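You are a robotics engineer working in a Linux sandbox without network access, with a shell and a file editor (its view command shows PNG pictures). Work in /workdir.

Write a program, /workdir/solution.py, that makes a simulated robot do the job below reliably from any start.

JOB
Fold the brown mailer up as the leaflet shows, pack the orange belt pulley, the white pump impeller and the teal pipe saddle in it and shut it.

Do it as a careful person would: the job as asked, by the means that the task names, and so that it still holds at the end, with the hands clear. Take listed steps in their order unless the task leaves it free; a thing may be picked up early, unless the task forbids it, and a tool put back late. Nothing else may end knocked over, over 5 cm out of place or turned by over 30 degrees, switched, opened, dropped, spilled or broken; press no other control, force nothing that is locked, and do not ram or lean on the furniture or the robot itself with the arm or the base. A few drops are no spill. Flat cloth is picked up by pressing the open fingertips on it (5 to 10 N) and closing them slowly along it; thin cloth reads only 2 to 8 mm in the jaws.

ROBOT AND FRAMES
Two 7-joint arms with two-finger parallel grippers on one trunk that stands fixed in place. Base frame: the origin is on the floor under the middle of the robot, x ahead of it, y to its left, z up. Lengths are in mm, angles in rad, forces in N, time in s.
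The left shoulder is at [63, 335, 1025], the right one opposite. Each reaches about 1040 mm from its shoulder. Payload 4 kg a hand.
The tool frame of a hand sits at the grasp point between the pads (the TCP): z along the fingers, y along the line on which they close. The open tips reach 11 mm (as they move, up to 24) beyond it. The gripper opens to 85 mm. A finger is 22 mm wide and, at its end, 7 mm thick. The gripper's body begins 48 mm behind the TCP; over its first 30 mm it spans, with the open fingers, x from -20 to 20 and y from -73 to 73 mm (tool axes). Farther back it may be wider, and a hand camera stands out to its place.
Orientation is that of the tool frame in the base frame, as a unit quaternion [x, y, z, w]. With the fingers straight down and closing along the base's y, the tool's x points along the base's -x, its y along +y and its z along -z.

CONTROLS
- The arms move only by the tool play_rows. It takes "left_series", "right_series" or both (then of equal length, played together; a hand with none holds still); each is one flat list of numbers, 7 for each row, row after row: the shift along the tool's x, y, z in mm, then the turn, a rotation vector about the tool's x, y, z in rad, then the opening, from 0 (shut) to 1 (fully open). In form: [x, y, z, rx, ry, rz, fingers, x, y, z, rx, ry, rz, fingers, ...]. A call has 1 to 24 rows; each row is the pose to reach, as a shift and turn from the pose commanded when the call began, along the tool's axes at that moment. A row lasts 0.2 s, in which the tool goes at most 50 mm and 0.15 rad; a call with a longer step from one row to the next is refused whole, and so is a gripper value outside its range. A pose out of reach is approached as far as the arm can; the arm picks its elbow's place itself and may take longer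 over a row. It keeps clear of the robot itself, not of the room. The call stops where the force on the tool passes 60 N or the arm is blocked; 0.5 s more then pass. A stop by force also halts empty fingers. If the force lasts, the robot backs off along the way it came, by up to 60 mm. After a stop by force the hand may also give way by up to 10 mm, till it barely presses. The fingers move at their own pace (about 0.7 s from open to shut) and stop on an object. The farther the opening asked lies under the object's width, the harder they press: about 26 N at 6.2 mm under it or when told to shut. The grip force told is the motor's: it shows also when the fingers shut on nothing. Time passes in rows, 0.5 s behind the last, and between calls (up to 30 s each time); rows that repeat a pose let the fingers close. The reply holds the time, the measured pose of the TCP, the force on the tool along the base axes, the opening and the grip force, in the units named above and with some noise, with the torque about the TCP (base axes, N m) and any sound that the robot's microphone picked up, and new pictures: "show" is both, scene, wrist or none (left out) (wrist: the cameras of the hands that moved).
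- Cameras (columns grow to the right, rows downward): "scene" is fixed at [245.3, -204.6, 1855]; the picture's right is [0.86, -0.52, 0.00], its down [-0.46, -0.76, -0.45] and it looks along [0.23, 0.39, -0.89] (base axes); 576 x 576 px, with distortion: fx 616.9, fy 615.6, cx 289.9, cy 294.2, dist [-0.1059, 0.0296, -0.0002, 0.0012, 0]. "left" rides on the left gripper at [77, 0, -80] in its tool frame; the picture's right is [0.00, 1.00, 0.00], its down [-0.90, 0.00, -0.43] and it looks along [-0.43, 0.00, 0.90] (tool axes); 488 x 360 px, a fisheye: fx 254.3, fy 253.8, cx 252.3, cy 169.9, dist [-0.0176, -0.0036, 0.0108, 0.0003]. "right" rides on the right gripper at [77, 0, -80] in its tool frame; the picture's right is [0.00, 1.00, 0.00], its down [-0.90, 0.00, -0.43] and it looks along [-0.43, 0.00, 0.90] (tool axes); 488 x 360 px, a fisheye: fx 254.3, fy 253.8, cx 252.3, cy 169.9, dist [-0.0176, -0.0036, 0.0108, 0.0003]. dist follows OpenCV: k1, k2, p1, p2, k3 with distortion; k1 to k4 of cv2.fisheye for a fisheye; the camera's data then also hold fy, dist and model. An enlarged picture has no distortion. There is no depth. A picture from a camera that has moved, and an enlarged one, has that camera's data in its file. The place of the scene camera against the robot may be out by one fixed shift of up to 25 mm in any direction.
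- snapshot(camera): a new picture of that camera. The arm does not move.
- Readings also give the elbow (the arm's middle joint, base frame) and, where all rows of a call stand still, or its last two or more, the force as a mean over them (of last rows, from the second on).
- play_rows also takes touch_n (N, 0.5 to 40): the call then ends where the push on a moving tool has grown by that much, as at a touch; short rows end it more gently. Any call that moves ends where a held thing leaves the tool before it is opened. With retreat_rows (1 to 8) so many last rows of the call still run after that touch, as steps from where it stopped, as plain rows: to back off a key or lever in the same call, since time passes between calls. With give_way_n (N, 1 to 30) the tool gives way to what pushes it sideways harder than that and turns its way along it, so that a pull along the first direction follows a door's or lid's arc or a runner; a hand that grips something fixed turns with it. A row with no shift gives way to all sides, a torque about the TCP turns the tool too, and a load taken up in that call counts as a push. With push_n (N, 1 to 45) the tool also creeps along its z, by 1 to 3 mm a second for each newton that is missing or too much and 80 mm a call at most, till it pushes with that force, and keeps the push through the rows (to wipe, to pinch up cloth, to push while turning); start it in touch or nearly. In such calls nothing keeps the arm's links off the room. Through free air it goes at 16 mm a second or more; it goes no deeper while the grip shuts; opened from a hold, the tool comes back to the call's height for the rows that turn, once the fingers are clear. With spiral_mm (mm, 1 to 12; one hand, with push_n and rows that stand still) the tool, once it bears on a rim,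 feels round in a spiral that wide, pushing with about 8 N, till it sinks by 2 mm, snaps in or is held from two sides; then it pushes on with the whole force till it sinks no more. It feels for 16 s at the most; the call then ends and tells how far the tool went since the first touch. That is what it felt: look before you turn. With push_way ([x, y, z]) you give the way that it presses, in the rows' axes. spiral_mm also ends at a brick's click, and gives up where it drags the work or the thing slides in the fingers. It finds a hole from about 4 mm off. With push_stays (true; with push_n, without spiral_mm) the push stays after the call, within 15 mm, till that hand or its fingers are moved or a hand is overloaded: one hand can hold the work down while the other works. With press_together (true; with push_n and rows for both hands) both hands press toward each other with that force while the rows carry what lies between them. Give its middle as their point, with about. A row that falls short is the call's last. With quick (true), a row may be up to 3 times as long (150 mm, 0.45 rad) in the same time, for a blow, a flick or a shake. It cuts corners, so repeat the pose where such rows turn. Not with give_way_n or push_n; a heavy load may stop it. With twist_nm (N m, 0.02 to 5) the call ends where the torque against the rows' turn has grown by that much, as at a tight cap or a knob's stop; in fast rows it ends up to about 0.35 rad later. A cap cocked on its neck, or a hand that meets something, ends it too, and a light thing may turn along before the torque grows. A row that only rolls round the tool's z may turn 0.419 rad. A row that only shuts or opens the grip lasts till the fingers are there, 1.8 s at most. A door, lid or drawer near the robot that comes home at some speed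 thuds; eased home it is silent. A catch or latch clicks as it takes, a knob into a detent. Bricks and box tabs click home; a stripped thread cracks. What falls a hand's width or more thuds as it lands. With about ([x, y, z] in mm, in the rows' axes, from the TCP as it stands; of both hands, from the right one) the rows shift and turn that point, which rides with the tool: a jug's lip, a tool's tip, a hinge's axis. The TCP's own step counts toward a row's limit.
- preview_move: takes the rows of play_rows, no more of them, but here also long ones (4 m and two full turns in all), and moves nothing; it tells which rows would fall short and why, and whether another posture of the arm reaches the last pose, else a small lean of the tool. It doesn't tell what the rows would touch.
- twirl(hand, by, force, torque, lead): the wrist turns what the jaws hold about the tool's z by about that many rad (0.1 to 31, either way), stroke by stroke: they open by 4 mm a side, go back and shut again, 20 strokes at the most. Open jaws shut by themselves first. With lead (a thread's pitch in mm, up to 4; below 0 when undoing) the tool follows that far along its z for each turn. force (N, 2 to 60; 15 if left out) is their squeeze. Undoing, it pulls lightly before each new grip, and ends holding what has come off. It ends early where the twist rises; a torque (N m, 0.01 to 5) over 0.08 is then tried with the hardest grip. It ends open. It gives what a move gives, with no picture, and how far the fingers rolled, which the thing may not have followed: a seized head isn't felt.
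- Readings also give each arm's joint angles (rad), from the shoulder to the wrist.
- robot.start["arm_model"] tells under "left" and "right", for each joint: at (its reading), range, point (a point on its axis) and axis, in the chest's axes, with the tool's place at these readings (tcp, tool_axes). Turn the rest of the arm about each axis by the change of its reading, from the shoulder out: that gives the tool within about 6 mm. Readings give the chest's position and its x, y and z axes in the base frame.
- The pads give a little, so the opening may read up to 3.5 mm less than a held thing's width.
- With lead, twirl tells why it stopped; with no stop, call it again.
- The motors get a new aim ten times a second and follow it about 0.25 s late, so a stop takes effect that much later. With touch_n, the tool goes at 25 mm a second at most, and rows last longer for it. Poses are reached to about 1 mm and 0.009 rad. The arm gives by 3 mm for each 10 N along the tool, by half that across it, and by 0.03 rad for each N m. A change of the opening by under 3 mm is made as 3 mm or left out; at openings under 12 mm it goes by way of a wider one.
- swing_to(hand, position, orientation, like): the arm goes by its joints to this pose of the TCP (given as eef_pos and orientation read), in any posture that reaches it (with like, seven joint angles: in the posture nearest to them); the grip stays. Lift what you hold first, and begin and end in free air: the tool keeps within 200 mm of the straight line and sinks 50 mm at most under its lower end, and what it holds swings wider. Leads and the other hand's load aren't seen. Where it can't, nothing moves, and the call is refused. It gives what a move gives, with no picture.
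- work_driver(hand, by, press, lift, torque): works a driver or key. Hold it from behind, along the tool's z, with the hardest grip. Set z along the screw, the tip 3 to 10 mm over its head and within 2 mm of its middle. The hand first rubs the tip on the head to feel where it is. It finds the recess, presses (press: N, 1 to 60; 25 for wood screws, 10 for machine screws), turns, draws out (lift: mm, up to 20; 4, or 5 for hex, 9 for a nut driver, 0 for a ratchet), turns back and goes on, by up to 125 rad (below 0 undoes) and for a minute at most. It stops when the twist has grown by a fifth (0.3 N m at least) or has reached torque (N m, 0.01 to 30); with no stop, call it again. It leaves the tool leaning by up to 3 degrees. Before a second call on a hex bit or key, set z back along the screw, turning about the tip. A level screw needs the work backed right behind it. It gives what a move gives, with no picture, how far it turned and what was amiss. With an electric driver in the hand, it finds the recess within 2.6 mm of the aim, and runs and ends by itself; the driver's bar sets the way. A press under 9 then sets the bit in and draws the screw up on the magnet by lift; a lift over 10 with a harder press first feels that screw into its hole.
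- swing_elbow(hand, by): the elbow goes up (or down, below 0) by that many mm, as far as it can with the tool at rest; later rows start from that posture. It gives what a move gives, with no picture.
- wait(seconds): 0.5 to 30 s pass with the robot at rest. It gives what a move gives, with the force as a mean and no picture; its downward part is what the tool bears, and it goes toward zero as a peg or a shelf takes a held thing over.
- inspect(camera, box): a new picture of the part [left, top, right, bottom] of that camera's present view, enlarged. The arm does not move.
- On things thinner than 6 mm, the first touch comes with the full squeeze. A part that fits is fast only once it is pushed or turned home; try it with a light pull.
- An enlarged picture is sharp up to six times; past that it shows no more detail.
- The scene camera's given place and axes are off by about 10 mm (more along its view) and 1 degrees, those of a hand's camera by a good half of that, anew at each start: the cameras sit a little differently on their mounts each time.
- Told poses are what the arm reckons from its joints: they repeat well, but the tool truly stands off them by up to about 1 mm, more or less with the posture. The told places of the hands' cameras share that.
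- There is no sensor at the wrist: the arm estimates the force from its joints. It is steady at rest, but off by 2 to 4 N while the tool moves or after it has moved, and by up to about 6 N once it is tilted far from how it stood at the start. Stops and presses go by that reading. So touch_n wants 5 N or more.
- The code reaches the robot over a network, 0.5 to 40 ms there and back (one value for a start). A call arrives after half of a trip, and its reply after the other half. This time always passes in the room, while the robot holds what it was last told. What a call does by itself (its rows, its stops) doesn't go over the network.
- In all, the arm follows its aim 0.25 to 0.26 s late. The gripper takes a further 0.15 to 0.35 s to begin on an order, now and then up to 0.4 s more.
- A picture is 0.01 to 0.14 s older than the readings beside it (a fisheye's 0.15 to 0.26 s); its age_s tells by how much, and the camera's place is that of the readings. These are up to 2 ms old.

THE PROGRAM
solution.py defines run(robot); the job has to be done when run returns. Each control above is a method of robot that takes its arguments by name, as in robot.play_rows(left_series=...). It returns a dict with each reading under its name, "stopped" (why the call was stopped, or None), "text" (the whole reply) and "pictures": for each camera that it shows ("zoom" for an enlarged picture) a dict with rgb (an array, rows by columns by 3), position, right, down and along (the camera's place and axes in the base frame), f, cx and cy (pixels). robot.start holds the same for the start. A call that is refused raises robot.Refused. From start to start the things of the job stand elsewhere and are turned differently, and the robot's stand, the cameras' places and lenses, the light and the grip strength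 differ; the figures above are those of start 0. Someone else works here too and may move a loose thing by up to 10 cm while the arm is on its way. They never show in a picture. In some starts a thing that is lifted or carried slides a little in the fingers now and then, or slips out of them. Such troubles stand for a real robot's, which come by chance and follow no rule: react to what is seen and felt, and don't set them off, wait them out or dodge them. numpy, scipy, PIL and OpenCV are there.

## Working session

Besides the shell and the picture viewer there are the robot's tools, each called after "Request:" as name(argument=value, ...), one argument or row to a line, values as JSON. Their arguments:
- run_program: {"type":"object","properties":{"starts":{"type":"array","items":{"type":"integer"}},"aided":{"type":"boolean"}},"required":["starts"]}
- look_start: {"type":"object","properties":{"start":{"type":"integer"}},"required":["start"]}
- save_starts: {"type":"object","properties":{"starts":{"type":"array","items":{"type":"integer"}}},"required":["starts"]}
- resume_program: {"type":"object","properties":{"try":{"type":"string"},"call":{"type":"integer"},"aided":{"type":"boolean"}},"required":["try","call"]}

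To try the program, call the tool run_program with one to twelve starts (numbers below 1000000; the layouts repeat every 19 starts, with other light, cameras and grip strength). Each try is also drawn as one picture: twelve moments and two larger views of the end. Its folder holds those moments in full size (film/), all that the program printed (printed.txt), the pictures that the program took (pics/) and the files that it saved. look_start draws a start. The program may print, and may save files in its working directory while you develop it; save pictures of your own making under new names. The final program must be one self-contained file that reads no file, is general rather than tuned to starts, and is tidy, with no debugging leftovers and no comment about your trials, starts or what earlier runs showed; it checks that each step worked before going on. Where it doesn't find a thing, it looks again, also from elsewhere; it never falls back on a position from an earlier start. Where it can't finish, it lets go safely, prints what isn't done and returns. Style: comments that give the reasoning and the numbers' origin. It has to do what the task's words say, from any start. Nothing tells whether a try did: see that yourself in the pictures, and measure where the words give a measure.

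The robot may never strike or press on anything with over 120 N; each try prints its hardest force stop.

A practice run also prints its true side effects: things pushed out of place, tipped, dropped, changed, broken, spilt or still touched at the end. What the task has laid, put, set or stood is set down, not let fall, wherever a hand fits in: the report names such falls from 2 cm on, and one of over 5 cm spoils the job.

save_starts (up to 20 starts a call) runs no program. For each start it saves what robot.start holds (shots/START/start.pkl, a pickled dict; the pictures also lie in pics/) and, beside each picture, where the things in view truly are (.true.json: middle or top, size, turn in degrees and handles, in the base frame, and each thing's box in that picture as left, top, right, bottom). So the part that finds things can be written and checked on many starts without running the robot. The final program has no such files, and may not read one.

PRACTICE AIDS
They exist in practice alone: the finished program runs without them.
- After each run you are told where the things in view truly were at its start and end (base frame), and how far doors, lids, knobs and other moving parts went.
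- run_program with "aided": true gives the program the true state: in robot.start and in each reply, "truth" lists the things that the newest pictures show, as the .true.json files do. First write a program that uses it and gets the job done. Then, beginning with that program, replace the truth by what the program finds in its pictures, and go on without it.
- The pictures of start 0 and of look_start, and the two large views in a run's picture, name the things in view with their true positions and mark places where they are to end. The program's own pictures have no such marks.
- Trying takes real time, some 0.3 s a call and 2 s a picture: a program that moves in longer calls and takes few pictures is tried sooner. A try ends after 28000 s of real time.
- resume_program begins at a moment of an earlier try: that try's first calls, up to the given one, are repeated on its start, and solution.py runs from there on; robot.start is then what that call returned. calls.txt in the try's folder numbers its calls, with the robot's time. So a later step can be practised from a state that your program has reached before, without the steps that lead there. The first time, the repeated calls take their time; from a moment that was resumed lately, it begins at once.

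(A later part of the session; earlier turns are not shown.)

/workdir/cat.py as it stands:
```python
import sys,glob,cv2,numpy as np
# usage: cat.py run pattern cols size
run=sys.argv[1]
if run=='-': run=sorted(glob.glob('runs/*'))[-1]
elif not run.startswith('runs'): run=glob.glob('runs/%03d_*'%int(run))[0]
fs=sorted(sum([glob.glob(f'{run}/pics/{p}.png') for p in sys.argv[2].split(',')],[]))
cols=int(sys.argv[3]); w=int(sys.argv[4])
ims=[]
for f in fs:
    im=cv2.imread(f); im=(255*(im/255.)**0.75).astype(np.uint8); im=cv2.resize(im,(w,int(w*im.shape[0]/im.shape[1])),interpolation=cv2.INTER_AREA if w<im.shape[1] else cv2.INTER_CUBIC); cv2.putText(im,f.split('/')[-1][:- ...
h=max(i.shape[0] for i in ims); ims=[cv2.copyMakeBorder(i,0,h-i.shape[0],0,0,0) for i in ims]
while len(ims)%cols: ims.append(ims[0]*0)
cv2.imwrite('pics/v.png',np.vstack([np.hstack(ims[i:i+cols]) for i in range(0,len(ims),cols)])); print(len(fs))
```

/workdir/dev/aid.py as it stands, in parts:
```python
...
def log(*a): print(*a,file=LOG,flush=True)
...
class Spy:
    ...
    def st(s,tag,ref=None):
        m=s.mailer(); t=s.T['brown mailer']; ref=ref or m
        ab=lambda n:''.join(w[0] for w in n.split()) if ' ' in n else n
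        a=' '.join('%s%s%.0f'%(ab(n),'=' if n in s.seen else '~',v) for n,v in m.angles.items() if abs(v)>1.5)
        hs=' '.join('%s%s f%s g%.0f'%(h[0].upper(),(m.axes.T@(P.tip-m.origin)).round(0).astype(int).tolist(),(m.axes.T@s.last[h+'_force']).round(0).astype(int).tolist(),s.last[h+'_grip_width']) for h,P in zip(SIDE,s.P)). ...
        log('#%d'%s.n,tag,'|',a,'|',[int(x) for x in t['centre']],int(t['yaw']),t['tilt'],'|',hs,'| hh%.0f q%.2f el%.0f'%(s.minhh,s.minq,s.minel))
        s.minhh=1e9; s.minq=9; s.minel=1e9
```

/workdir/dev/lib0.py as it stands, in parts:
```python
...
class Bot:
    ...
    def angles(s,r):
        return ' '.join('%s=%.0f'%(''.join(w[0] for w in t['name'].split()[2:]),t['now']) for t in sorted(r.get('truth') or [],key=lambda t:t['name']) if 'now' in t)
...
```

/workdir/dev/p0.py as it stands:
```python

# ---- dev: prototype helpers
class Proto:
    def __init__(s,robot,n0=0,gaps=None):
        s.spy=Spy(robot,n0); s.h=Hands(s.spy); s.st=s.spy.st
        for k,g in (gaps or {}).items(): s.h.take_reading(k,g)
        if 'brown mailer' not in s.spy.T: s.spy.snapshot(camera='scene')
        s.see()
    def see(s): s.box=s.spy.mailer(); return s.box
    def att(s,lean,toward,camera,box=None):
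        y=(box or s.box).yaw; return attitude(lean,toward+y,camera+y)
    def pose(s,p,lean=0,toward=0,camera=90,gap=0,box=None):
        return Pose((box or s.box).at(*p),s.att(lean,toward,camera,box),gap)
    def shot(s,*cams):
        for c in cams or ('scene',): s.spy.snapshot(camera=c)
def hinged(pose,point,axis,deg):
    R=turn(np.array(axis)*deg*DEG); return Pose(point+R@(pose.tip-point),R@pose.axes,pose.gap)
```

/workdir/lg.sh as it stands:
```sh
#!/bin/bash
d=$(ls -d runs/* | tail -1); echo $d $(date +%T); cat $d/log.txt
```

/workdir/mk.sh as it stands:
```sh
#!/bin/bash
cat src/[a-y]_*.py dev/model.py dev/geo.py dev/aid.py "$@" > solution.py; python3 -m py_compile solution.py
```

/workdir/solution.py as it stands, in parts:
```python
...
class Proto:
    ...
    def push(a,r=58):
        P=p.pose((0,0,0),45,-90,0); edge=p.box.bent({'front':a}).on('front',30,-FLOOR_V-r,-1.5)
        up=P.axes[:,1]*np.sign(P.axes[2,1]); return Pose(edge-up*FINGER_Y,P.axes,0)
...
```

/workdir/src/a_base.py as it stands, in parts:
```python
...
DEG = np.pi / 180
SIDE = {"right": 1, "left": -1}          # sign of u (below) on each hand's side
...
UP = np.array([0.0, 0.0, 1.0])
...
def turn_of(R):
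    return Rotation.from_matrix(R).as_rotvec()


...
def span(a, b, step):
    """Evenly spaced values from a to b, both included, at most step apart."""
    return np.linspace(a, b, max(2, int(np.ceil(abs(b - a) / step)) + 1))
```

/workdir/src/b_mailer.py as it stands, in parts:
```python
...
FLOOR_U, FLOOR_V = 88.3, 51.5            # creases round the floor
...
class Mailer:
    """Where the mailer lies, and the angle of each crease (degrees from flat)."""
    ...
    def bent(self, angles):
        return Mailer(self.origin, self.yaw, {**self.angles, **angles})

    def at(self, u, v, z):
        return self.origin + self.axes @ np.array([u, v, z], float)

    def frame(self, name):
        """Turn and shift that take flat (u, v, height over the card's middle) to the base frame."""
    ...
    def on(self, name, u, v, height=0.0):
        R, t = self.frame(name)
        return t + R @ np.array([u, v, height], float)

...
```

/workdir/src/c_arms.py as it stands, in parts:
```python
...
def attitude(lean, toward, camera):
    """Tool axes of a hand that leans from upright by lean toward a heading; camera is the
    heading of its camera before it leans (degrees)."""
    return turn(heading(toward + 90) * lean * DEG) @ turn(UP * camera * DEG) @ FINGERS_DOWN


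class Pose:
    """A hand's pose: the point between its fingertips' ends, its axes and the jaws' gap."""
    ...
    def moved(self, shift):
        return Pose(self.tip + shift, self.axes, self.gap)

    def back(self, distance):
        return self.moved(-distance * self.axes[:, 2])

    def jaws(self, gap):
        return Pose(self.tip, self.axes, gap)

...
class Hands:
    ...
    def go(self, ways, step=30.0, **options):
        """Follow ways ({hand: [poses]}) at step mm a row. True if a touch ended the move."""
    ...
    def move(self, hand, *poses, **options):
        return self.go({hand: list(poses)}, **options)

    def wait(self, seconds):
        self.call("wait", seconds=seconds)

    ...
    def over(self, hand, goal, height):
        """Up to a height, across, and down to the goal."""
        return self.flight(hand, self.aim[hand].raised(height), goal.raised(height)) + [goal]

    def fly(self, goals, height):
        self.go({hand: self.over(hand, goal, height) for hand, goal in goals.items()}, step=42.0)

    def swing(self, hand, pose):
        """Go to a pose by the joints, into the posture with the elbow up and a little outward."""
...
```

Request:
run_program(
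  starts=[15],
  aided=true,
)

```text
start 15: the program crashed; ended at 30 s after 9 calls; force stops 0; side effects: none; picture: runs/014_start15/film.png
truly, at the start (base frame, mm): brown mailer middle [479.0, 160.0, 741.0], turned -87.0 degrees; orange belt pulley middle [561.0, -141.0, 752.0], turned -89.0 degrees; brown mailer inside top [483.0, 160.0, 743.0], turned -87.0 degrees; white pump impeller middle [631.0, -139.0, 752.0], turned -89.0 degrees; teal pipe saddle middle [701.0, -137.0, 752.0], turned -89.0 degrees; brown mailer left outer wall middle [472.0, 282.0, 741.0], turned to -0.0 degrees (shut 90.0, open 0.0); brown mailer left back ear middle [556.0, 272.0, 741.0], turned to 0.0 degrees (shut 90.0, open 0.0); brown mailer back wall middle [564.0, 165.0, 741.0], turned to -0.0 degrees (shut 90.0, open 0.0); brown mailer left wall top middle [469.0, 320.0, 741.0], turned to -0.0 degrees (shut 90.0, open 0.0); brown mailer left front ear middle [389.0, 262.0, 741.0], turned to -0.0 degrees (shut 90.0, open 0.0); brown mailer front wall middle [394.0, 155.0, 741.0], turned to 0.0 degrees (shut 90.0, open 0.0); grey order tray middle [631.0, -139.0, 744.0], turned -89.0 degrees; brown mailer left inner wall middle [467.0, 356.0, 741.0], turned to -0.0 degrees (shut 90.0, open 0.0); brown mailer right inner wall middle [491.0, -36.0, 741.0], turned to -0.0 degrees (shut 90.0, open 0.0); brown mailer left lid wing middle [642.0, 272.0, 741.0], turned to 0.0 degrees (shut 90.0, open 0.0); brown mailer lid middle [648.0, 170.0, 741.0], turned to -0.0 degrees (shut 90.0, open 0.0)
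truly, at the end (base frame, mm): brown mailer middle [446.0, 156.0, 742.0], turned -85.0 degrees; orange belt pulley middle [561.0, -141.0, 752.0], turned -89.0 degrees; brown mailer inside top [450.0, 156.0, 743.0], turned -85.0 degrees; white pump impeller middle [631.0, -139.0, 752.0], turned -89.0 degrees; teal pipe saddle middle [701.0, -137.0, 752.0], turned -89.0 degrees; brown mailer left back ear middle [521.0, 270.0, 742.0], turned to -0.0 degrees (shut 90.0, open 0.0); brown mailer left lid wing middle [606.0, 271.0, 742.0], turned to 0.0 degrees (shut 90.0, open 0.0); brown mailer front wall middle [361.0, 149.0, 742.0], turned to 0.0 degrees (shut 90.0, open 0.0); brown mailer right front ear middle [371.0, 41.0, 742.0], turned to 0.0 degrees (shut 90.0, open 0.0); brown mailer left outer wall middle [436.0, 278.0, 742.0], turned to -0.0 degrees (shut 90.0, open 0.0); brown mailer left wall top middle [433.0, 315.0, 742.0], turned to 0.0 degrees (shut 90.0, open 0.0); brown mailer back wall middle [531.0, 163.0, 742.0], turned to -0.1 degrees (shut 90.0, open 0.0); brown mailer lid middle [615.0, 169.0, 742.0], turned to 0.1 degrees (shut 90.0, open 0.0); brown mailer left inner wall middle [430.0, 351.0, 742.0], turned to -0.0 degrees (shut 90.0, open 0.0); brown mailer right outer wall middle [456.0, 34.0, 742.0], turned to -0.0 degrees (shut 90.0, open 0.0); brown mailer left front ear middle [353.0, 256.0, 742.0], turned to 0.0 degrees (shut 90.0, open 0.0)
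truly, parts that move: brown mailer left outer wall turns from 90 (shut) to 0 (open) degrees: -0 at the start, -0 to -0 on the way, -0 at the end; brown mailer left back ear turns from 90 (shut) to 0 (open) degrees: 0 at the start, 0 to 0 on the way, -0 at the end; brown mailer back wall turns from 90 (shut) to 0 (open) degrees: -0 at the start, -0.1 to -0 on the way, -0.1 at the end; brown mailer left wall top turns from 90 (shut) to 0 (open) degrees: -0 at the start, -0 to -0 on the way, 0 at the end; brown mailer left front ear turns from 90 (shut) to 0 (open) degrees: -0 at the start, -0 to -0 on the way, 0 at the end; brown mailer front wall turns from 90 (shut) to 0 (open) degrees: 0 at the start, 0 to 0 on the way, 0 at the end; brown mailer left inner wall turns from 90 (shut) to 0 (open) degrees: -0 at the start, -0 to -0 on the way, -0 at the end; brown mailer right inner wall turns from 90 (shut) to 0 (open) degrees: -0 at the start, -0 to -0 on the way, 0 at the end
Traceback (most recent call last):
  File "solution.py", line 433, in run
    h.fly({'right':under.back(50)},830); h.fly({'left':hold.back(10)},800); p.st('ready')
    ~~~~~^^^^^^^^^^^^^^^^^^^^^^^^^^^^^^
  File "solution.py", line 293, in fly
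    self.go({hand: self.over(hand, goal, height) for hand, goal in goals.items()}, step=42.0)
    ~~~~~~~^^^^^^^^^^^^^^^^^^^^^^^^^^^^^^^^^^^^^^^^^^^^^^^^^^^^^^^^^^^^^^^^^^^^^^^^^^^^^^^^^^
  File "solution.py", line 259, in go
    raise Trouble(reply["stopped"] or [x for x in reply["text"].split("\n") if "out of reach" in x][0])
<run_path>.Trouble: right hand out of reach, approached as far as the arm can: row 17 (row 17: the arm would meet the robot's body; short by 16.0 mm and 0.087 rad)
```

```bash
cd /workdir && ./lg.sh
```

```text
runs/014_start15 02:13:30
#4 swung |  | [479, 160, 741] -87 0 | R[306,-75,260] f[-1,-4,1] g0 L[-192,-48,260] f[1,0,-4] g0 | hh210 q0.41 el1391
#5 over |  | [479, 160, 741] -87 0 | R[139,126,16] f[0,-3,2] g0 L[-138,125,15] f[2,-1,-2] g0 | hh145 q0.88 el1219
#6 caged |  | [479, 160, 741] -87 0 | R[124,126,2] f[-1,-2,0] g0 L[-123,125,1] f[0,-1,-2] g0 | hh116 q0.83 el1204
#7 dragged |  | [436, 156, 742] -87 0 | R[124,97,3] f[1,1,3] g0 L[-121,108,3] f[1,1,1] g0 | hh115 q0.80 el1260
   #9 right hand out of reach, approached as far as the arm can: row 17 (row 17: the arm would meet the robot's body; short by 16.0 mm and 0.087 rad)
```

View /workdir/runs/014_start15/film.png

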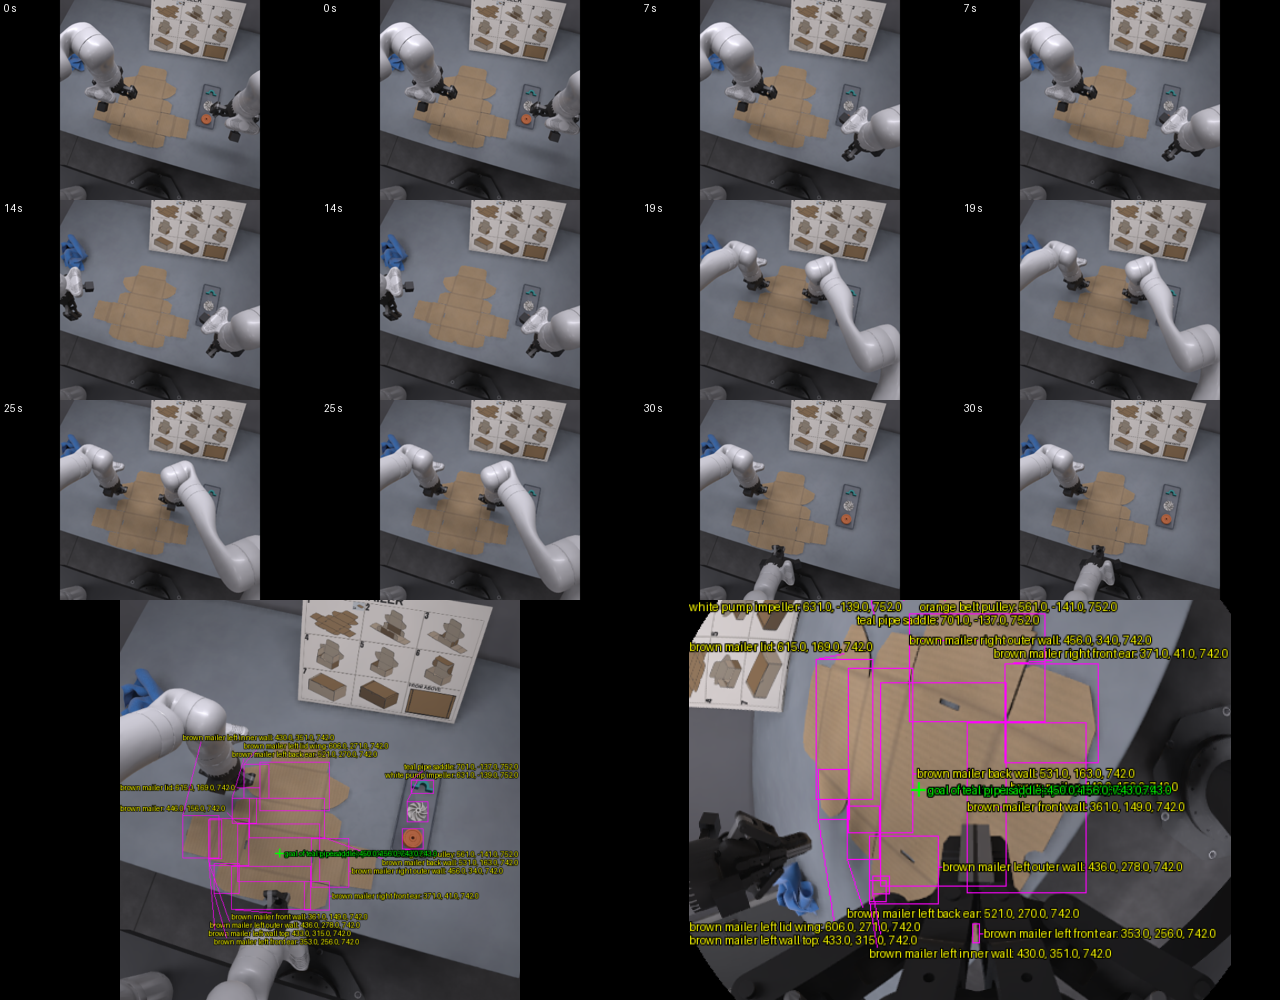

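```bash
cd /workdir && cat > dev/e6.py <<'E'
def run(robot):
    p=Proto(robot); h=p.h
    for hand,s in SIDE.items(): h.swing(hand,Pose([420,-s*250+100,1000],attitude(0,0,s*60),0))
    h.fly({'left':Pose([600,400,1000],attitude(30,60,200),0)},1000); p.shot('left')
    def prev(hand,goal):
        a=h.aim[hand]; way=h.over(hand,goal,860); idx=np.linspace(0,len(way)-1,min(24,len(way))).round().astype(int)
        ser=[float(x) for q in [way[i] for i in idx] for x in (*a.axes.T@(q.tcp-a.tcp),*turn_of(a.axes.T@q.axes),0)]
        t=robot.preview_move(**{hand+'_series':ser})['text']
        return t
    log(prev('right',Pose([300,120,735],attitude(45,180,-90),0))[:700])
    for y in (0,120,220):
      for x in (175,230,290):
        out=[]
        for lean,toward,cam in ((0,0,0),(0,0,90),(15,180,90),(30,180,90),(45,180,90),(30,180,0),(45,225,135),(45,225,45),(45,250,160),(45,250,70),(45,270,0),(45,270,90)):
            t=prev('right',Pose([x,y,735],attitude(lean,toward,cam),0))
            out.append('B' if 'body' in t else ('.' if 'short' not in t else 'x'))
        log(x,y,''.join(out))
E
./mk.sh dev/p0.py dev/e6.py
```

```text
(no output)
```

Request:
run_program(
  starts=[17],
  aided=true,
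)

```text
start 17: the program ran to its end; ended at 22 s after 115 calls; force stops 0; side effects: none; picture: runs/015_start17/film.png
truly, at the start (base frame, mm): brown mailer middle [423.0, 126.0, 741.0], turned -130.0 degrees; orange belt pulley middle [446.0, -186.0, 752.0], turned -90.0 degrees; brown mailer inside top [426.0, 124.0, 743.0], turned -130.0 degrees; white pump impeller middle [516.0, -186.0, 752.0], turned -90.0 degrees; teal pipe saddle middle [585.0, -185.0, 752.0], turned -90.0 degrees; brown mailer left outer wall middle [501.0, 220.0, 741.0], turned to -0.0 degrees (shut 90.0, open 0.0); brown mailer left back ear middle [556.0, 155.0, 741.0], turned to 0.0 degrees (shut 90.0, open 0.0); brown mailer left wall top middle [525.0, 249.0, 741.0], turned to -0.0 degrees (shut 90.0, open 0.0); brown mailer left inner wall middle [548.0, 277.0, 741.0], turned to -0.0 degrees (shut 90.0, open 0.0); brown mailer back wall middle [489.0, 71.0, 741.0], turned to -0.0 degrees (shut 90.0, open 0.0); brown mailer left front ear middle [427.0, 263.0, 741.0], turned to -0.0 degrees (shut 90.0, open 0.0); brown mailer left lid wing middle [618.0, 96.0, 741.0], turned to 0.0 degrees (shut 90.0, open 0.0); brown mailer front wall middle [357.0, 181.0, 741.0], turned to 0.0 degrees (shut 90.0, open 0.0); brown mailer lid middle [553.0, 18.0, 741.0], turned to -0.0 degrees (shut 90.0, open 0.0); brown mailer right back ear middle [419.0, -10.0, 741.0], turned to 0.0 degrees (shut 90.0, open 0.0); brown mailer right outer wall middle [344.0, 32.0, 741.0], turned to -0.0 degrees (shut 90.0, open 0.0)
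truly, at the end (base frame, mm): brown mailer middle [423.0, 126.0, 741.0], turned -130.0 degrees; orange belt pulley middle [446.0, -186.0, 752.0], turned -90.0 degrees; brown mailer inside top [426.0, 124.0, 743.0], turned -130.0 degrees; white pump impeller middle [516.0, -186.0, 752.0], turned -90.0 degrees; teal pipe saddle middle [585.0, -185.0, 752.0], turned -90.0 degrees; grey order tray middle [516.0, -186.0, 744.0], turned -90.0 degrees; brown mailer right lid wing middle [487.0, -60.0, 741.0], turned to 0.0 degrees (shut 90.0, open 0.0); brown mailer left inner wall middle [548.0, 277.0, 741.0], turned to -0.0 degrees (shut 90.0, open 0.0); brown mailer right back ear middle [419.0, -10.0, 741.0], turned to 0.0 degrees (shut 90.0, open 0.0); blue cloth middle [613.0, 615.0, 763.0], its own corners [[537.0, 639.0, 741.0], [544.0, 526.0, 747.0], [691.0, 649.0, 741.0], [598.0, 677.0, 758.0]], 21% lying open; brown mailer left wall top middle [525.0, 249.0, 741.0], turned to -0.0 degrees (shut 90.0, open 0.0); brown mailer right inner wall middle [297.0, -25.0, 741.0], turned to -0.0 degrees (shut 90.0, open 0.0); brown mailer right wall top middle [321.0, 3.0, 741.0], turned to -0.0 degrees (shut 90.0, open 0.0); brown mailer right outer wall middle [344.0, 32.0, 741.0], turned to -0.0 degrees (shut 90.0, open 0.0); brown mailer left outer wall middle [501.0, 220.0, 741.0], turned to -0.0 degrees (shut 90.0, open 0.0); brown mailer lid middle [553.0, 18.0, 741.0], turned to -0.0 degrees (shut 90.0, open 0.0)
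truly, parts that move: brown mailer left outer wall turns from 90 (shut) to 0 (open) degrees: -0 at the start, -0 to -0 on the way, -0 at the end; brown mailer left back ear turns from 90 (shut) to 0 (open) degrees: 0 at the start, 0 to 0 on the way, 0 at the end; brown mailer left wall top turns from 90 (shut) to 0 (open) degrees: -0 at the start, -0 to -0 on the way, -0 at the end; brown mailer left inner wall turns from 90 (shut) to 0 (open) degrees: -0 at the start, -0 to -0 on the way, -0 at the end; brown mailer back wall turns from 90 (shut) to 0 (open) degrees: -0 at the start, -0 to -0 on the way, -0 at the end; brown mailer left front ear turns from 90 (shut) to 0 (open) degrees: -0 at the start, -0 to -0 on the way, -0 at the end; brown mailer left lid wing turns from 90 (shut) to 0 (open) degrees: 0 at the start, 0 to 0 on the way, 0 at the end; brown mailer front wall turns from 90 (shut) to 0 (open) degrees: 0 at the start, 0 to 0 on the way, 0 at the end
```

```bash
cd /workdir && ./lg.sh; python3 cat.py - '*left' 2 700
```

```text
runs/015_start17 02:14:48
right hand would fall short: row 21, 22, 23, 24 (row 21: the arm would meet the robot's body; short by 10.0 mm and 0.087 rad; another posture of the arm reaches the last pose)
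175 0 ..BBBBxxxxxx
230 0 ....B.xxxxxx
290 0 ......xxxx..
175 120 ...BBBBBBB..
230 120 ............
290 120 ............
175 220 ..xxxBBBBB..
230 220 ...xxx......
290 220 ....x.......
2
```

View /workdir/pics/v.png

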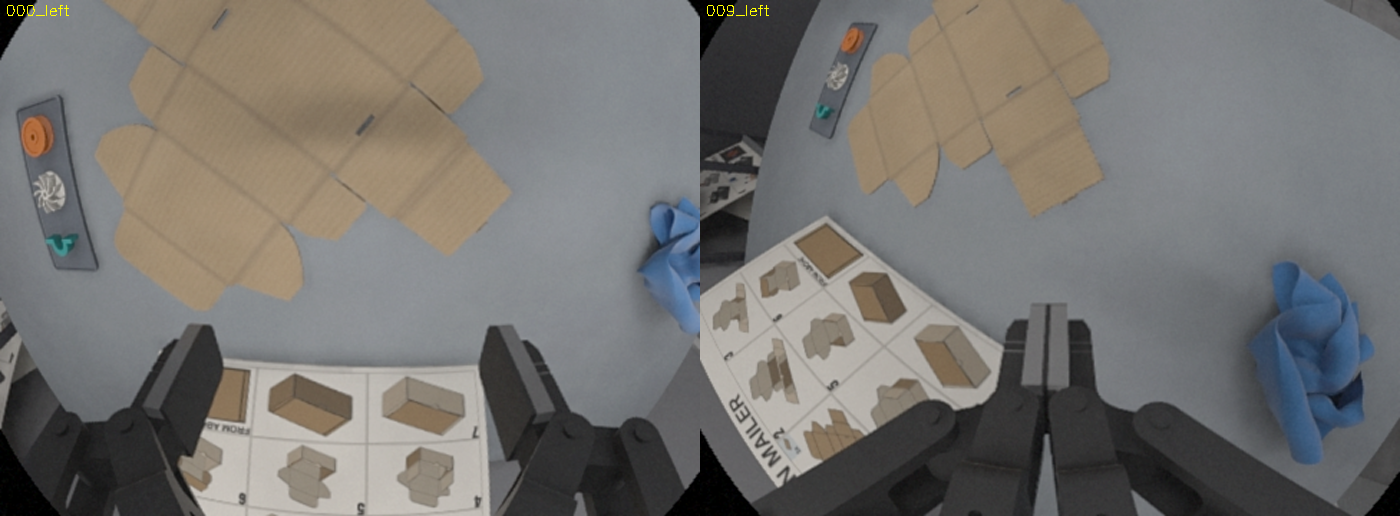

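```bash
cd /workdir && cat > dev/e6.py <<'E'
def run(robot):
    p=Proto(robot); h=p.h
    for hand,s in SIDE.items(): h.swing(hand,Pose([420,-s*250+100,1000],attitude(0,0,s*60),0))
    h.fly({'left':Pose([450,450,950],attitude(35,0,0),0)},950); p.shot('left')
    h.fly({'left':Pose([450,350,950],attitude(50,50,50),0)},950); p.shot('left')
    h.fly({'left':Pose([450,450,950],attitude(0,0,-60),0)},950)
    def prev(hand,goal):
        a=h.aim[hand]; way=h.over(hand,goal,860); idx=np.linspace(0,len(way)-1,min(24,len(way))).round().astype(int)
        ser=[float(x) for q in [way[i] for i in idx] for x in (*a.axes.T@(q.tcp-a.tcp),*turn_of(a.axes.T@q.axes),0)]
        t=robot.preview_move(**{hand+'_series':ser})['text']
        return t
    for x in (170,200):
      for y in (40,80,120,160,200,240):
        out=[]
        for cam in (0,45,90,135):
          for lean in (15,20,25,30,35):
            t=prev('right',Pose([x,y,728],attitude(lean,180,cam),0))
            c='b' if 'body' in t else ('.' if 'short' not in t else 'x')
            out.append(c.upper() if 'another posture' not in t else c)
          out.append(' ')
        log(x,'%3d'%y,''.join(out))
    log(prev('right',Pose([170,120,728],attitude(30,180,90),0))); log(prev('right',Pose([170,220,728],attitude(30,180,90),0)))
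E
./mk.sh dev/p0.py dev/e6.py
```

```text
(no output)
```

Request:
run_program(
  starts=[10],
  aided=true,
)

```text
start 10: the program ran to its end; ended at 36 s after 251 calls; force stops 0; side effects: none; picture: runs/016_start10/film.png
truly, at the start (base frame, mm): brown mailer middle [385.0, 143.0, 741.0], turned -36.0 degrees; orange belt pulley middle [521.0, -115.0, 752.0], turned -172.0 degrees; brown mailer inside top [388.0, 147.0, 743.0], turned -36.0 degrees; white pump impeller middle [530.0, -185.0, 752.0], turned -172.0 degrees; teal pipe saddle middle [539.0, -254.0, 752.0], turned -172.0 degrees; brown mailer right back ear middle [522.0, 147.0, 741.0], turned to 0.0 degrees (shut 90.0, open 0.0); brown mailer right lid wing middle [568.0, 218.0, 741.0], turned to 0.0 degrees (shut 90.0, open 0.0); brown mailer back wall middle [436.0, 212.0, 741.0], turned to -0.0 degrees (shut 90.0, open 0.0); brown mailer lid middle [486.0, 280.0, 741.0], turned to -0.0 degrees (shut 90.0, open 0.0); brown mailer right outer wall middle [484.0, 70.0, 741.0], turned to -0.0 degrees (shut 90.0, open 0.0); brown mailer tuck flap middle [534.0, 344.0, 741.0], turned to -0.0 degrees (shut 90.0, open 0.0); brown mailer right wall top middle [514.0, 48.0, 741.0], turned to -0.0 degrees (shut 90.0, open 0.0); brown mailer left lid wing middle [404.0, 340.0, 741.0], turned to 0.0 degrees (shut 90.0, open 0.0); brown mailer left back ear middle [349.0, 275.0, 741.0], turned to 0.0 degrees (shut 90.0, open 0.0); brown mailer right inner wall middle [543.0, 27.0, 741.0], turned to -0.0 degrees (shut 90.0, open 0.0); brown mailer right front ear middle [422.0, 12.0, 741.0], turned to -0.0 degrees (shut 90.0, open 0.0)
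truly, at the end (base frame, mm): brown mailer middle [385.0, 143.0, 741.0], turned -36.0 degrees; orange belt pulley middle [521.0, -115.0, 752.0], turned -172.0 degrees; brown mailer inside top [388.0, 147.0, 743.0], turned -36.0 degrees; white pump impeller middle [530.0, -185.0, 752.0], turned -172.0 degrees; teal pipe saddle middle [539.0, -254.0, 752.0], turned -172.0 degrees; brown mailer left lid wing middle [404.0, 340.0, 741.0], turned to 0.0 degrees (shut 90.0, open 0.0); brown mailer tuck flap middle [534.0, 344.0, 741.0], turned to -0.0 degrees (shut 90.0, open 0.0); brown mailer lid middle [486.0, 280.0, 741.0], turned to -0.0 degrees (shut 90.0, open 0.0); blue cloth middle [614.0, 565.0, 763.0], its own corners [[537.0, 589.0, 741.0], [544.0, 476.0, 747.0], [691.0, 599.0, 741.0], [598.0, 627.0, 758.0]], 21% lying open; grey order tray middle [530.0, -185.0, 744.0], turned -172.0 degrees; brown mailer left back ear middle [349.0, 275.0, 741.0], turned to 0.0 degrees (shut 90.0, open 0.0); brown mailer right front ear middle [422.0, 12.0, 741.0], turned to -0.0 degrees (shut 90.0, open 0.0); brown mailer back wall middle [436.0, 212.0, 741.0], turned to -0.0 degrees (shut 90.0, open 0.0); brown mailer right lid wing middle [568.0, 218.0, 741.0], turned to 0.0 degrees (shut 90.0, open 0.0); brown mailer right inner wall middle [543.0, 27.0, 741.0], turned to -0.0 degrees (shut 90.0, open 0.0); brown mailer right wall top middle [514.0, 48.0, 741.0], turned to -0.0 degrees (shut 90.0, open 0.0)
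truly, parts that move: brown mailer right back ear turns from 90 (shut) to 0 (open) degrees: 0 at the start, 0 to 0 on the way, 0 at the end; brown mailer right lid wing turns from 90 (shut) to 0 (open) degrees: 0 at the start, 0 to 0 on the way, 0 at the end; brown mailer back wall turns from 90 (shut) to 0 (open) degrees: -0 at the start, -0 to -0 on the way, -0 at the end; brown mailer lid turns from 90 (shut) to 0 (open) degrees: -0 at the start, -0 to -0 on the way, -0 at the end; brown mailer right outer wall turns from 90 (shut) to 0 (open) degrees: -0 at the start, -0 to -0 on the way, -0 at the end; brown mailer tuck flap turns from 90 (shut) to 0 (open) degrees: -0 at the start, -0 to -0 on the way, -0 at the end; brown mailer right wall top turns from 90 (shut) to 0 (open) degrees: -0 at the start, -0 to -0 on the way, -0 at the end; brown mailer left lid wing turns from 90 (shut) to 0 (open) degrees: 0 at the start, 0 to 0 on the way, 0 at the end
```

```bash
cd /workdir && ./lg.sh; python3 cat.py - '00[1-9]*left,01*left' 2 700
```

```text
runs/016_start10 02:17:57
170  40 BBBBB BBBBB BBBBB BBBBB 
170  80 BBBBB BBBBB BBBBB BBBBB 
170 120 BBBBB BBBBB BBBBB BBBBB 
170 160 BBBBB BBBBB BBBBB BBBBB 
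170 200 BBBBB BBBXX XXXXX XXXXX 
170 240 XXXXX XXXXX XXXXX XXXXX 
200  40 ....b ....B ....B ....b 
200  80 ..... ..... ..... ..... 
200 120 ..... ..... ..... ..... 
200 160 ..... ..... ..... ..... 
200 200 ..... ..... ...xx ...xx 
200 240 .XXXx .XXXX XXXXX XXXXX 
right hand would fall short: row 12 (row 12: the arm would meet the robot's body; short by 18.0 mm and 0.0 rad; no clear posture reaches the last pose from here)
right hand would fall short: row 13, 14 (row 13: the arm would meet the other arm; short by 36.0 mm and 0.052 rad; no clear posture reaches the last pose from here)
2
```

View /workdir/pics/v.png

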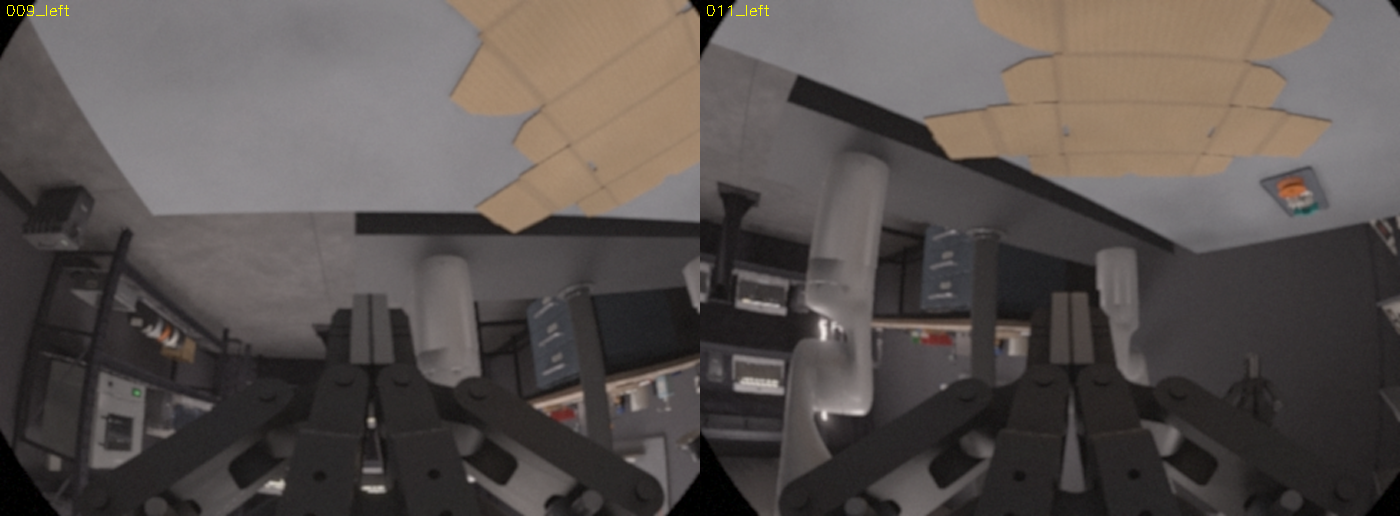

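```bash
cd /workdir
cat >> dev/p0.py <<'E'
def wall_axes(box,a,side):
    """fingers along a front wall standing at a degrees, leaning sideways in its plane; camera to the left"""
    d=box.axes@np.array([0,-np.cos(a*DEG),np.sin(a*DEG)]); u=box.axes[:,0]
    z=-(d*np.cos(side*DEG)+u*np.sin(side*DEG)); x=-(u*np.cos(side*DEG)-d*np.sin(side*DEG))
    return np.array([x,np.cross(z,x),z]).T
E
cat > dev/e5.py <<'E'
def run(robot):
    p=Proto(robot); h=p.h; EDGE=316
    for hand,s in SIDE.items(): h.swing(hand,Pose([420,-s*250+100,1000],attitude(0,0,s*60),0))
    p.see()
    cage=lambda u,z,box=None:{hand:p.pose((s*u,124.5,z),camera=90,box=box) for hand,s in SIDE.items()}
    h.fly(cage(138,15),860)
    h.go({k:[v,cage(123.5,-1.5)[k]] for k,v in cage(138,-1.5).items()},step=5); p.st('caged')
    b0=p.box; goal=np.array([EDGE+120-24,160,740.])
    way=[cage(123.5,-1.5,Mailer(b0.origin+(goal-b0.origin)*k,b0.yaw+(-90-b0.yaw)*k)) for k in np.linspace(0,1,11)]
    h.go({k:[w[k] for w in way] for k in SIDE},step=10); p.st('dragged'); p.see()
    h.go({k:[v,v.moved(UP*60)] for k,v in cage(130,0).items()},step=20)
    hold=p.pose((-30,0,3),camera=90)
    A=wall_axes(p.box,65,12); n=p.box.bent({'front':65}).frame('front')[0][:,2]; d=p.box.axes@np.array([0,-np.cos(65*DEG),np.sin(65*DEG)])
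    def lift(a,deep,gap,off=0):
        e=p.box.bent({'front':a}).on('front',35,-120,-1.5)
        return Pose(e-d*deep+n*(gap/2-off),A,gap)
    h.fly({'right':lift(0,13,50,7).back(40),'left':hold.back(10)},830); p.st('ready')
    h.move('left',hold.back(-6),step=5)
    h.move('right',lift(0,13,50,7),lift(0,13,50,0),step=8); p.st('under'); p.shot('scene','right')
    for a0,a1 in ((0,20),(20,45),(45,65)):
        h.move('right',*[lift(a,np.interp(a,[0,65],[13,32]),np.interp(a,[0,65],[50,16])) for a in span(a0,a1,6)],step=8); p.st('lift%d'%a1)
    h.move('right',lift(65,32,0,-1.5),step=3); h.move('right',*[h.aim['right']]*3); p.st('pinch'); p.shot('scene','right')
    h.move('left',h.aim['left'].back(90)); p.st('off')
E
./mk.sh dev/p0.py dev/e5.py
```

```text
(no output)
```

Request:
run_program(
  starts=[15],
  aided=true,
)

```text
start 15: the program ran to its end; ended at 42 s after 21 calls; force stops 0; side effects: parcel front is still touched; picture: runs/017_start15/film.png
truly, at the start (base frame, mm): brown mailer middle [479.0, 160.0, 741.0], turned -87.0 degrees; orange belt pulley middle [561.0, -141.0, 752.0], turned -89.0 degrees; brown mailer inside top [483.0, 160.0, 743.0], turned -87.0 degrees; white pump impeller middle [631.0, -139.0, 752.0], turned -89.0 degrees; teal pipe saddle middle [701.0, -137.0, 752.0], turned -89.0 degrees; brown mailer left outer wall middle [472.0, 282.0, 741.0], turned to -0.0 degrees (shut 90.0, open 0.0); brown mailer left back ear middle [556.0, 272.0, 741.0], turned to 0.0 degrees (shut 90.0, open 0.0); brown mailer back wall middle [564.0, 165.0, 741.0], turned to -0.0 degrees (shut 90.0, open 0.0); brown mailer left wall top middle [469.0, 320.0, 741.0], turned to -0.0 degrees (shut 90.0, open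 0.0); brown mailer left front ear middle [389.0, 262.0, 741.0], turned to -0.0 degrees (shut 90.0, open 0.0); brown mailer front wall middle [394.0, 155.0, 741.0], turned to 0.0 degrees (shut 90.0, open 0.0); grey order tray middle [631.0, -139.0, 744.0], turned -89.0 degrees; brown mailer left inner wall middle [467.0, 356.0, 741.0], turned to -0.0 degrees (shut 90.0, open 0.0); brown mailer right inner wall middle [491.0, -36.0, 741.0], turned to -0.0 degrees (shut 90.0, open 0.0); brown mailer left lid wing middle [642.0, 272.0, 741.0], turned to 0.0 degrees (shut 90.0, open 0.0); brown mailer lid middle [648.0, 170.0, 741.0], turned to -0.0 degrees (shut 90.0, open 0.0)
truly, at the end (base frame, mm): brown mailer middle [422.0, 161.0, 742.0], turned -89.0 degrees; orange belt pulley middle [561.0, -141.0, 752.0], turned -89.0 degrees; brown mailer inside top [426.0, 162.0, 743.0], turned -89.0 degrees; white pump impeller middle [631.0, -139.0, 752.0], turned -89.0 degrees; teal pipe saddle middle [701.0, -137.0, 752.0], turned -89.0 degrees; brown mailer front wall middle [355.0, 160.0, 772.0], turned to 63.2 degrees (shut 90.0, open 0.0); brown mailer right front ear middle [358.0, 53.0, 770.0], turned to 0.0 degrees (shut 90.0, open 0.0); brown mailer left front ear middle [354.0, 268.0, 771.0], turned to 0.0 degrees (shut 90.0, open 0.0); brown mailer right outer wall middle [424.0, 39.0, 742.0], turned to 0.2 degrees (shut 90.0, open 0.0); brown mailer left outer wall middle [420.0, 284.0, 742.0], turned to 0.0 degrees (shut 90.0, open 0.0); brown mailer back wall middle [508.0, 163.0, 742.0], turned to -0.0 degrees (shut 90.0, open 0.0); brown mailer left back ear middle [504.0, 271.0, 742.0], turned to 0.1 degrees (shut 90.0, open 0.0); brown mailer right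 wall top middle [425.0, 2.0, 742.0], turned to 0.0 degrees (shut 90.0, open 0.0); brown mailer left wall top middle [419.0, 321.0, 742.0], turned to 0.0 degrees (shut 90.0, open 0.0); brown mailer right back ear middle [508.0, 55.0, 742.0], turned to 0.2 degrees (shut 90.0, open 0.0); brown mailer right inner wall middle [426.0, -35.0, 742.0], turned to 0.0 degrees (shut 90.0, open 0.0)
truly, parts that move: brown mailer left outer wall turns from 90 (shut) to 0 (open) degrees: -0 at the start, -0 to -0 on the way, 0 at the end; brown mailer left back ear turns from 90 (shut) to 0 (open) degrees: 0 at the start, 0 to 0.1 on the way, 0.1 at the end; brown mailer back wall turns from 90 (shut) to 0 (open) degrees: -0 at the start, -0 to -0 on the way, -0 at the end; brown mailer left wall top turns from 90 (shut) to 0 (open) degrees: -0 at the start, -0 to -0 on the way, 0 at the end; brown mailer left front ear turns from 90 (shut) to 0 (open) degrees: -0 at the start, -0 to -0 on the way, 0 at the end; brown mailer front wall turns from 90 (shut) to 0 (open) degrees: 0 at the start, 0 to 63.2 on the way, 63.2 at the end; brown mailer left inner wall turns from 90 (shut) to 0 (open) degrees: -0 at the start, -0 to -0 on the way, 0 at the end; brown mailer right inner wall turns from 90 (shut) to 0 (open) degrees: -0 at the start, -0 to -0 on the way, 0 at the end
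```

```bash
cd /workdir && ./lg.sh
```

```text
runs/017_start15 02:22:17
#6 caged |  | [479, 160, 741] -87 0 | R[123,126,0] f[0,-4,2] g0 L[-125,125,0] f[1,0,3] g0 | hh117 q0.41 el1205
#7 dragged |  | [417, 163, 741] -90 0 | R[126,121,0] f[1,1,4] g0 L[-121,121,0] f[1,3,2] g0 | hh116 q0.79 el1259
#9 ready |  | [416, 163, 742] -90 0 | R[42,-113,32] f[0,0,-1] g50 L[-31,1,12] f[0,0,-1] g0 | hh71 q0.46 el1286
#11 under |  | [416, 163, 741] -90 0 | R[34,-90,0] f[-1,1,-2] g50 L[-31,1,2] f[-1,-3,12] g0 | hh51 q0.46 el1320
#14 lift20 | front=12 | [419, 163, 741] -89 0 | R[33,-94,13] f[0,-4,-4] g40 L[-31,1,2] f[-1,0,12] g0 | hh55 q0.46 el1334
#15 lift45 | front=34 | [423, 162, 741] -87 0 | R[28,-89,31] f[-1,-7,-2] g28 L[-31,0,3] f[1,3,10] g0 | hh51 q0.46 el1346
#16 lift65 | front=57 | [423, 162, 741] -87 0 | R[28,-69,38] f[-2,-5,-2] g17 L[-31,0,3] f[1,3,10] g0 | hh34 q0.46 el1349
#18 pinch | front=63 | [422, 162, 741] -88 0 | R[29,-70,38] f[-1,0,3] g4 L[-31,-1,2] f[2,2,10] g0 | hh38 q0.46 el1348
#21 off | front=63 | [422, 161, 742] -89 0 | R[30,-69,38] f[-2,1,2] g3 L[-33,-5,87] f[2,0,-2] g0 | hh43 q0.53 el1348
```

```bash
cd /workdir && cat > dev/e7.py <<'E'
def run(robot):
    p=Proto(robot,21,{'right':0,'left':0}); h=p.h
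    b0=p.box; grip=h.aim['right']; f0=b0.angles['front']
    b=Mailer([360,160,740],-90,b0.angles)
    R=b.axes@b0.axes.T; grip=Pose(b.origin+R@(grip.tip-b0.origin),R@grip.axes,0)
    hold=p.pose((-35,240,3),camera=180,box=b)
    h.fly({'left':hold.back(15)},830)
    h.move('right',grip,step=12); p.st('carried')
    h.move('left',hold.back(-10),step=5); p.st('hold')
    ax=-b.axes[:,0]
    def walk(phi,psi): return hinged(hinged(grip,b.at(0,-FLOOR_V,1.5),ax,psi-phi-f0),b.at(0,FLOOR_V,1.5),ax,phi)
    for a0,a1 in ((0,15),(15,30),(30,60),(60,90),(90,120),(120,139)):
        h.move('right',*[walk(a,f0+0.38*a) for a in span(a0,a1,6)],step=10); p.st('walk%d'%a1)
    p.shot('scene')
    h.wait(15); p.st('w15')
    h.move('right',*[walk(a,f0+0.38*139) for a in span(139,84,6)],step=10); p.st('back84')
    h.move('left',h.aim['left'].back(30),h.aim['left'].back(30).moved([0,200,100])); p.st('off')
    h.move('right',*[walk(a,np.interp(a,[0,84],[85,f0+0.38*139])) for a in span(84,0,6)],step=10); p.st('down')
    h.move('right',h.aim['right'].moved([80,0,0]),step=12); p.st('carried')
    h.move('right',*[hinged(h.aim['right'],b.at(0,-FLOOR_V+80,1.5),ax,a) for a in (-10,-20,-30,-40)],step=12); p.st('relax')
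    h.move('right',h.aim['right'].jaws(30),h.aim['right'].jaws(30),h.aim['right'].jaws(30).back(60)); p.st('free')
    p.shot('scene')
E
./mk.sh dev/p0.py dev/e7.py
```

```text
(no output)
```

Request:
resume_program(
  try="runs/017_start15",
  call=21,
  aided=true,
)

```text
start 15: the program crashed; ended at 59 s after 8 calls; force stops 0; side effects: parcel front is still touched; parcel flap is still touched; picture: runs/018_start15/film.png
truly, at the start (base frame, mm): brown mailer middle [479.0, 160.0, 741.0], turned -87.0 degrees; orange belt pulley middle [561.0, -141.0, 752.0], turned -89.0 degrees; brown mailer inside top [483.0, 160.0, 743.0], turned -87.0 degrees; white pump impeller middle [631.0, -139.0, 752.0], turned -89.0 degrees; teal pipe saddle middle [701.0, -137.0, 752.0], turned -89.0 degrees; brown mailer left outer wall middle [472.0, 282.0, 741.0], turned to -0.0 degrees (shut 90.0, open 0.0); brown mailer left back ear middle [556.0, 272.0, 741.0], turned to 0.0 degrees (shut 90.0, open 0.0); brown mailer back wall middle [564.0, 165.0, 741.0], turned to -0.0 degrees (shut 90.0, open 0.0); brown mailer left wall top middle [469.0, 320.0, 741.0], turned to -0.0 degrees (shut 90.0, open 0.0); brown mailer left front ear middle [389.0, 262.0, 741.0], turned to -0.0 degrees (shut 90.0, open 0.0); brown mailer front wall middle [394.0, 155.0, 741.0], turned to 0.0 degrees (shut 90.0, open 0.0); grey order tray middle [631.0, -139.0, 744.0], turned -89.0 degrees; brown mailer left inner wall middle [467.0, 356.0, 741.0], turned to -0.0 degrees (shut 90.0, open 0.0); brown mailer right inner wall middle [491.0, -36.0, 741.0], turned to -0.0 degrees (shut 90.0, open 0.0); brown mailer left lid wing middle [642.0, 272.0, 741.0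], turned to 0.0 degrees (shut 90.0, open 0.0); brown mailer lid middle [648.0, 170.0, 741.0], turned to -0.0 degrees (shut 90.0, open 0.0)
truly, at the end (base frame, mm): brown mailer middle [432.0, 158.0, 790.0], turned -91.0 degrees; orange belt pulley middle [561.0, -141.0, 752.0], turned -89.0 degrees; brown mailer inside top [432.0, 158.0, 786.0], turned -91.0 degrees; white pump impeller middle [631.0, -139.0, 752.0], turned -89.0 degrees; teal pipe saddle middle [701.0, -137.0, 752.0], turned -89.0 degrees; brown mailer tuck flap middle [611.0, 157.0, 741.0], turned to 0.0 degrees (shut 90.0, open 0.0); brown mailer front wall middle [462.0, 158.0, 870.0], turned to -1.7 degrees (shut 90.0, open 0.0); brown mailer right front ear middle [460.0, 50.0, 869.0], turned to 0.0 degrees (shut 90.0, open 0.0); brown mailer lid middle [531.0, 157.0, 741.0], turned to 0.3 degrees (shut 90.0, open 0.0); brown mailer left lid wing middle [532.0, 259.0, 742.0], turned to 0.1 degrees (shut 90.0, open 0.0); brown mailer right outer wall middle [431.0, 36.0, 790.0], turned to 0.3 degrees (shut 90.0, open 0.0); brown mailer left front ear middle [462.0, 266.0, 869.0], turned to 0.0 degrees (shut 90.0, open 0.0); brown mailer right lid wing middle [530.0, 55.0, 742.0], turned to 0.2 degrees (shut 90.0, open 0.0); brown mailer back wall middle [448.0, 158.0, 742.0], turned to 110.8 degrees (shut 90.0, open 0.0); brown mailer right wall top middle [431.0, -2.0, 790.0], turned to 0.0 degrees (shut 90.0, open 0.0); brown mailer left back ear middle [447.0, 266.0, 742.0], turned to 0.1 degrees (shut 90.0, open 0.0)
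truly, parts that move: brown mailer left outer wall turns from 90 (shut) to 0 (open) degrees: -0 at the start, -0 to -0 on the way, 0 at the end; brown mailer left back ear turns from 90 (shut) to 0 (open) degrees: 0 at the start, 0 to 0.1 on the way, 0.1 at the end; brown mailer back wall turns from 90 (shut) to 0 (open) degrees: -0 at the start, -0 to 110.8 on the way, 110.8 at the end; brown mailer left wall top turns from 90 (shut) to 0 (open) degrees: -0 at the start, -0 to -0 on the way, 0 at the end; brown mailer left front ear turns from 90 (shut) to 0 (open) degrees: -0 at the start, -0 to -0 on the way, 0 at the end; brown mailer front wall turns from 90 (shut) to 0 (open) degrees: 0 at the start, -1.7 to 63.4 on the way, -1.7 at the end; brown mailer left inner wall turns from 90 (shut) to 0 (open) degrees: -0 at the start, -0 to -0 on the way, 0 at the end; brown mailer right inner wall turns from 90 (shut) to 0 (open) degrees: -0 at the start, -0 to -0 on the way, 0 at the end
Traceback (most recent call last):
  File "solution.py", line 434, in run
    h.move('right',*[walk(a,f0+0.38*a) for a in span(a0,a1,6)],step=10); p.st('walk%d'%a1)
    ~~~~~~^^^^^^^^^^^^^^^^^^^^^^^^^^^^^^^^^^^^^^^^^^^^^^^^^^^^^^^^^^^^^
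  File "solution.py", line 263, in move
    return self.go({hand: list(poses)}, **options)
           ~~~~~~~^^^^^^^^^^^^^^^^^^^^^^^^^^^^^^^^
  File "solution.py", line 259, in go
    raise Trouble(reply["stopped"] or [x for x in reply["text"].split("\n") if "out of reach" in x][0])
<run_path>.Trouble: right hand out of reach, approached as far as the arm can: row 10 (row 10: the arm would meet the other arm; short by 7.0 mm and 0.017 rad)
```

```bash
cd /workdir && ./lg.sh; python3 cat.py - '*scene' 3 500
```

```text
runs/018_start15 02:24:00
#23 carried | front=63 | [360, 159, 742] -90 0 | R[29,-70,38] f[-1,2,1] g3 L[-35,239,17] f[2,1,-3] g0 | hh43 q0.52 el1294
#24 hold | front=63 | [360, 159, 742] -90 0 | R[29,-69,38] f[-1,3,0] g3 L[-35,240,2] f[-1,-6,15] g0 | hh241 q0.52 el1285
#25 walk15 | front=60 back=5 lid=3 | [361, 159, 757] -91 9 | R[30,-64,64] f[-1,1,-1] g3 L[-39,239,2] f[-1,-6,15] g0 | hh232 q0.59 el1285
#26 walk30 | front=59 back=8 lid=8 tuck=2 | [364, 159, 774] -91 18 | R[30,-57,90] f[-1,-7,-2] g3 L[-39,236,2] f[0,-3,14] g0 | hh219 q0.68 el1286
#27 walk60 | front=35 back=50 lid=4 | [383, 159, 788] -91 54 | R[30,-30,131] f[1,-6,2] g3 L[-38,219,2] f[0,-2,13] g0 | hh158 q0.93 el1286
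#28 walk90 | front=15 back=86 | [410, 158, 793] -91 86 | R[30,5,144] f[2,-4,6] g3 L[-39,192,2] f[0,-2,13] g0 | hh69 q0.92 el1286
   #29 right hand out of reach, approached as far as the arm can: row 10 (row 10: the arm would meet the other arm; short by 7.0 mm and 0.017 rad)Traceback (most recent call last):
  File "/workdir/cat.py", line 11, in <module>
    h=max(i.shape[0] for i in ims); ims=[cv2.copyMakeBorder(i,0,h-i.shape[0],0,0,0) for i in ims]
ValueError: max() iterable argument is empty
```

```bash
cd /workdir && sed -i 's/hold=p.pose((-35,240,3),camera=180,box=b)/hold=p.pose((-35,240,6),25,170,90,box=b)/; s/hold.back(-10),step=5/hold.moved(-UP*9),step=5/' dev/e7.py && ./mk.sh dev/p0.py dev/e7.py
```

```text
(no output)
```

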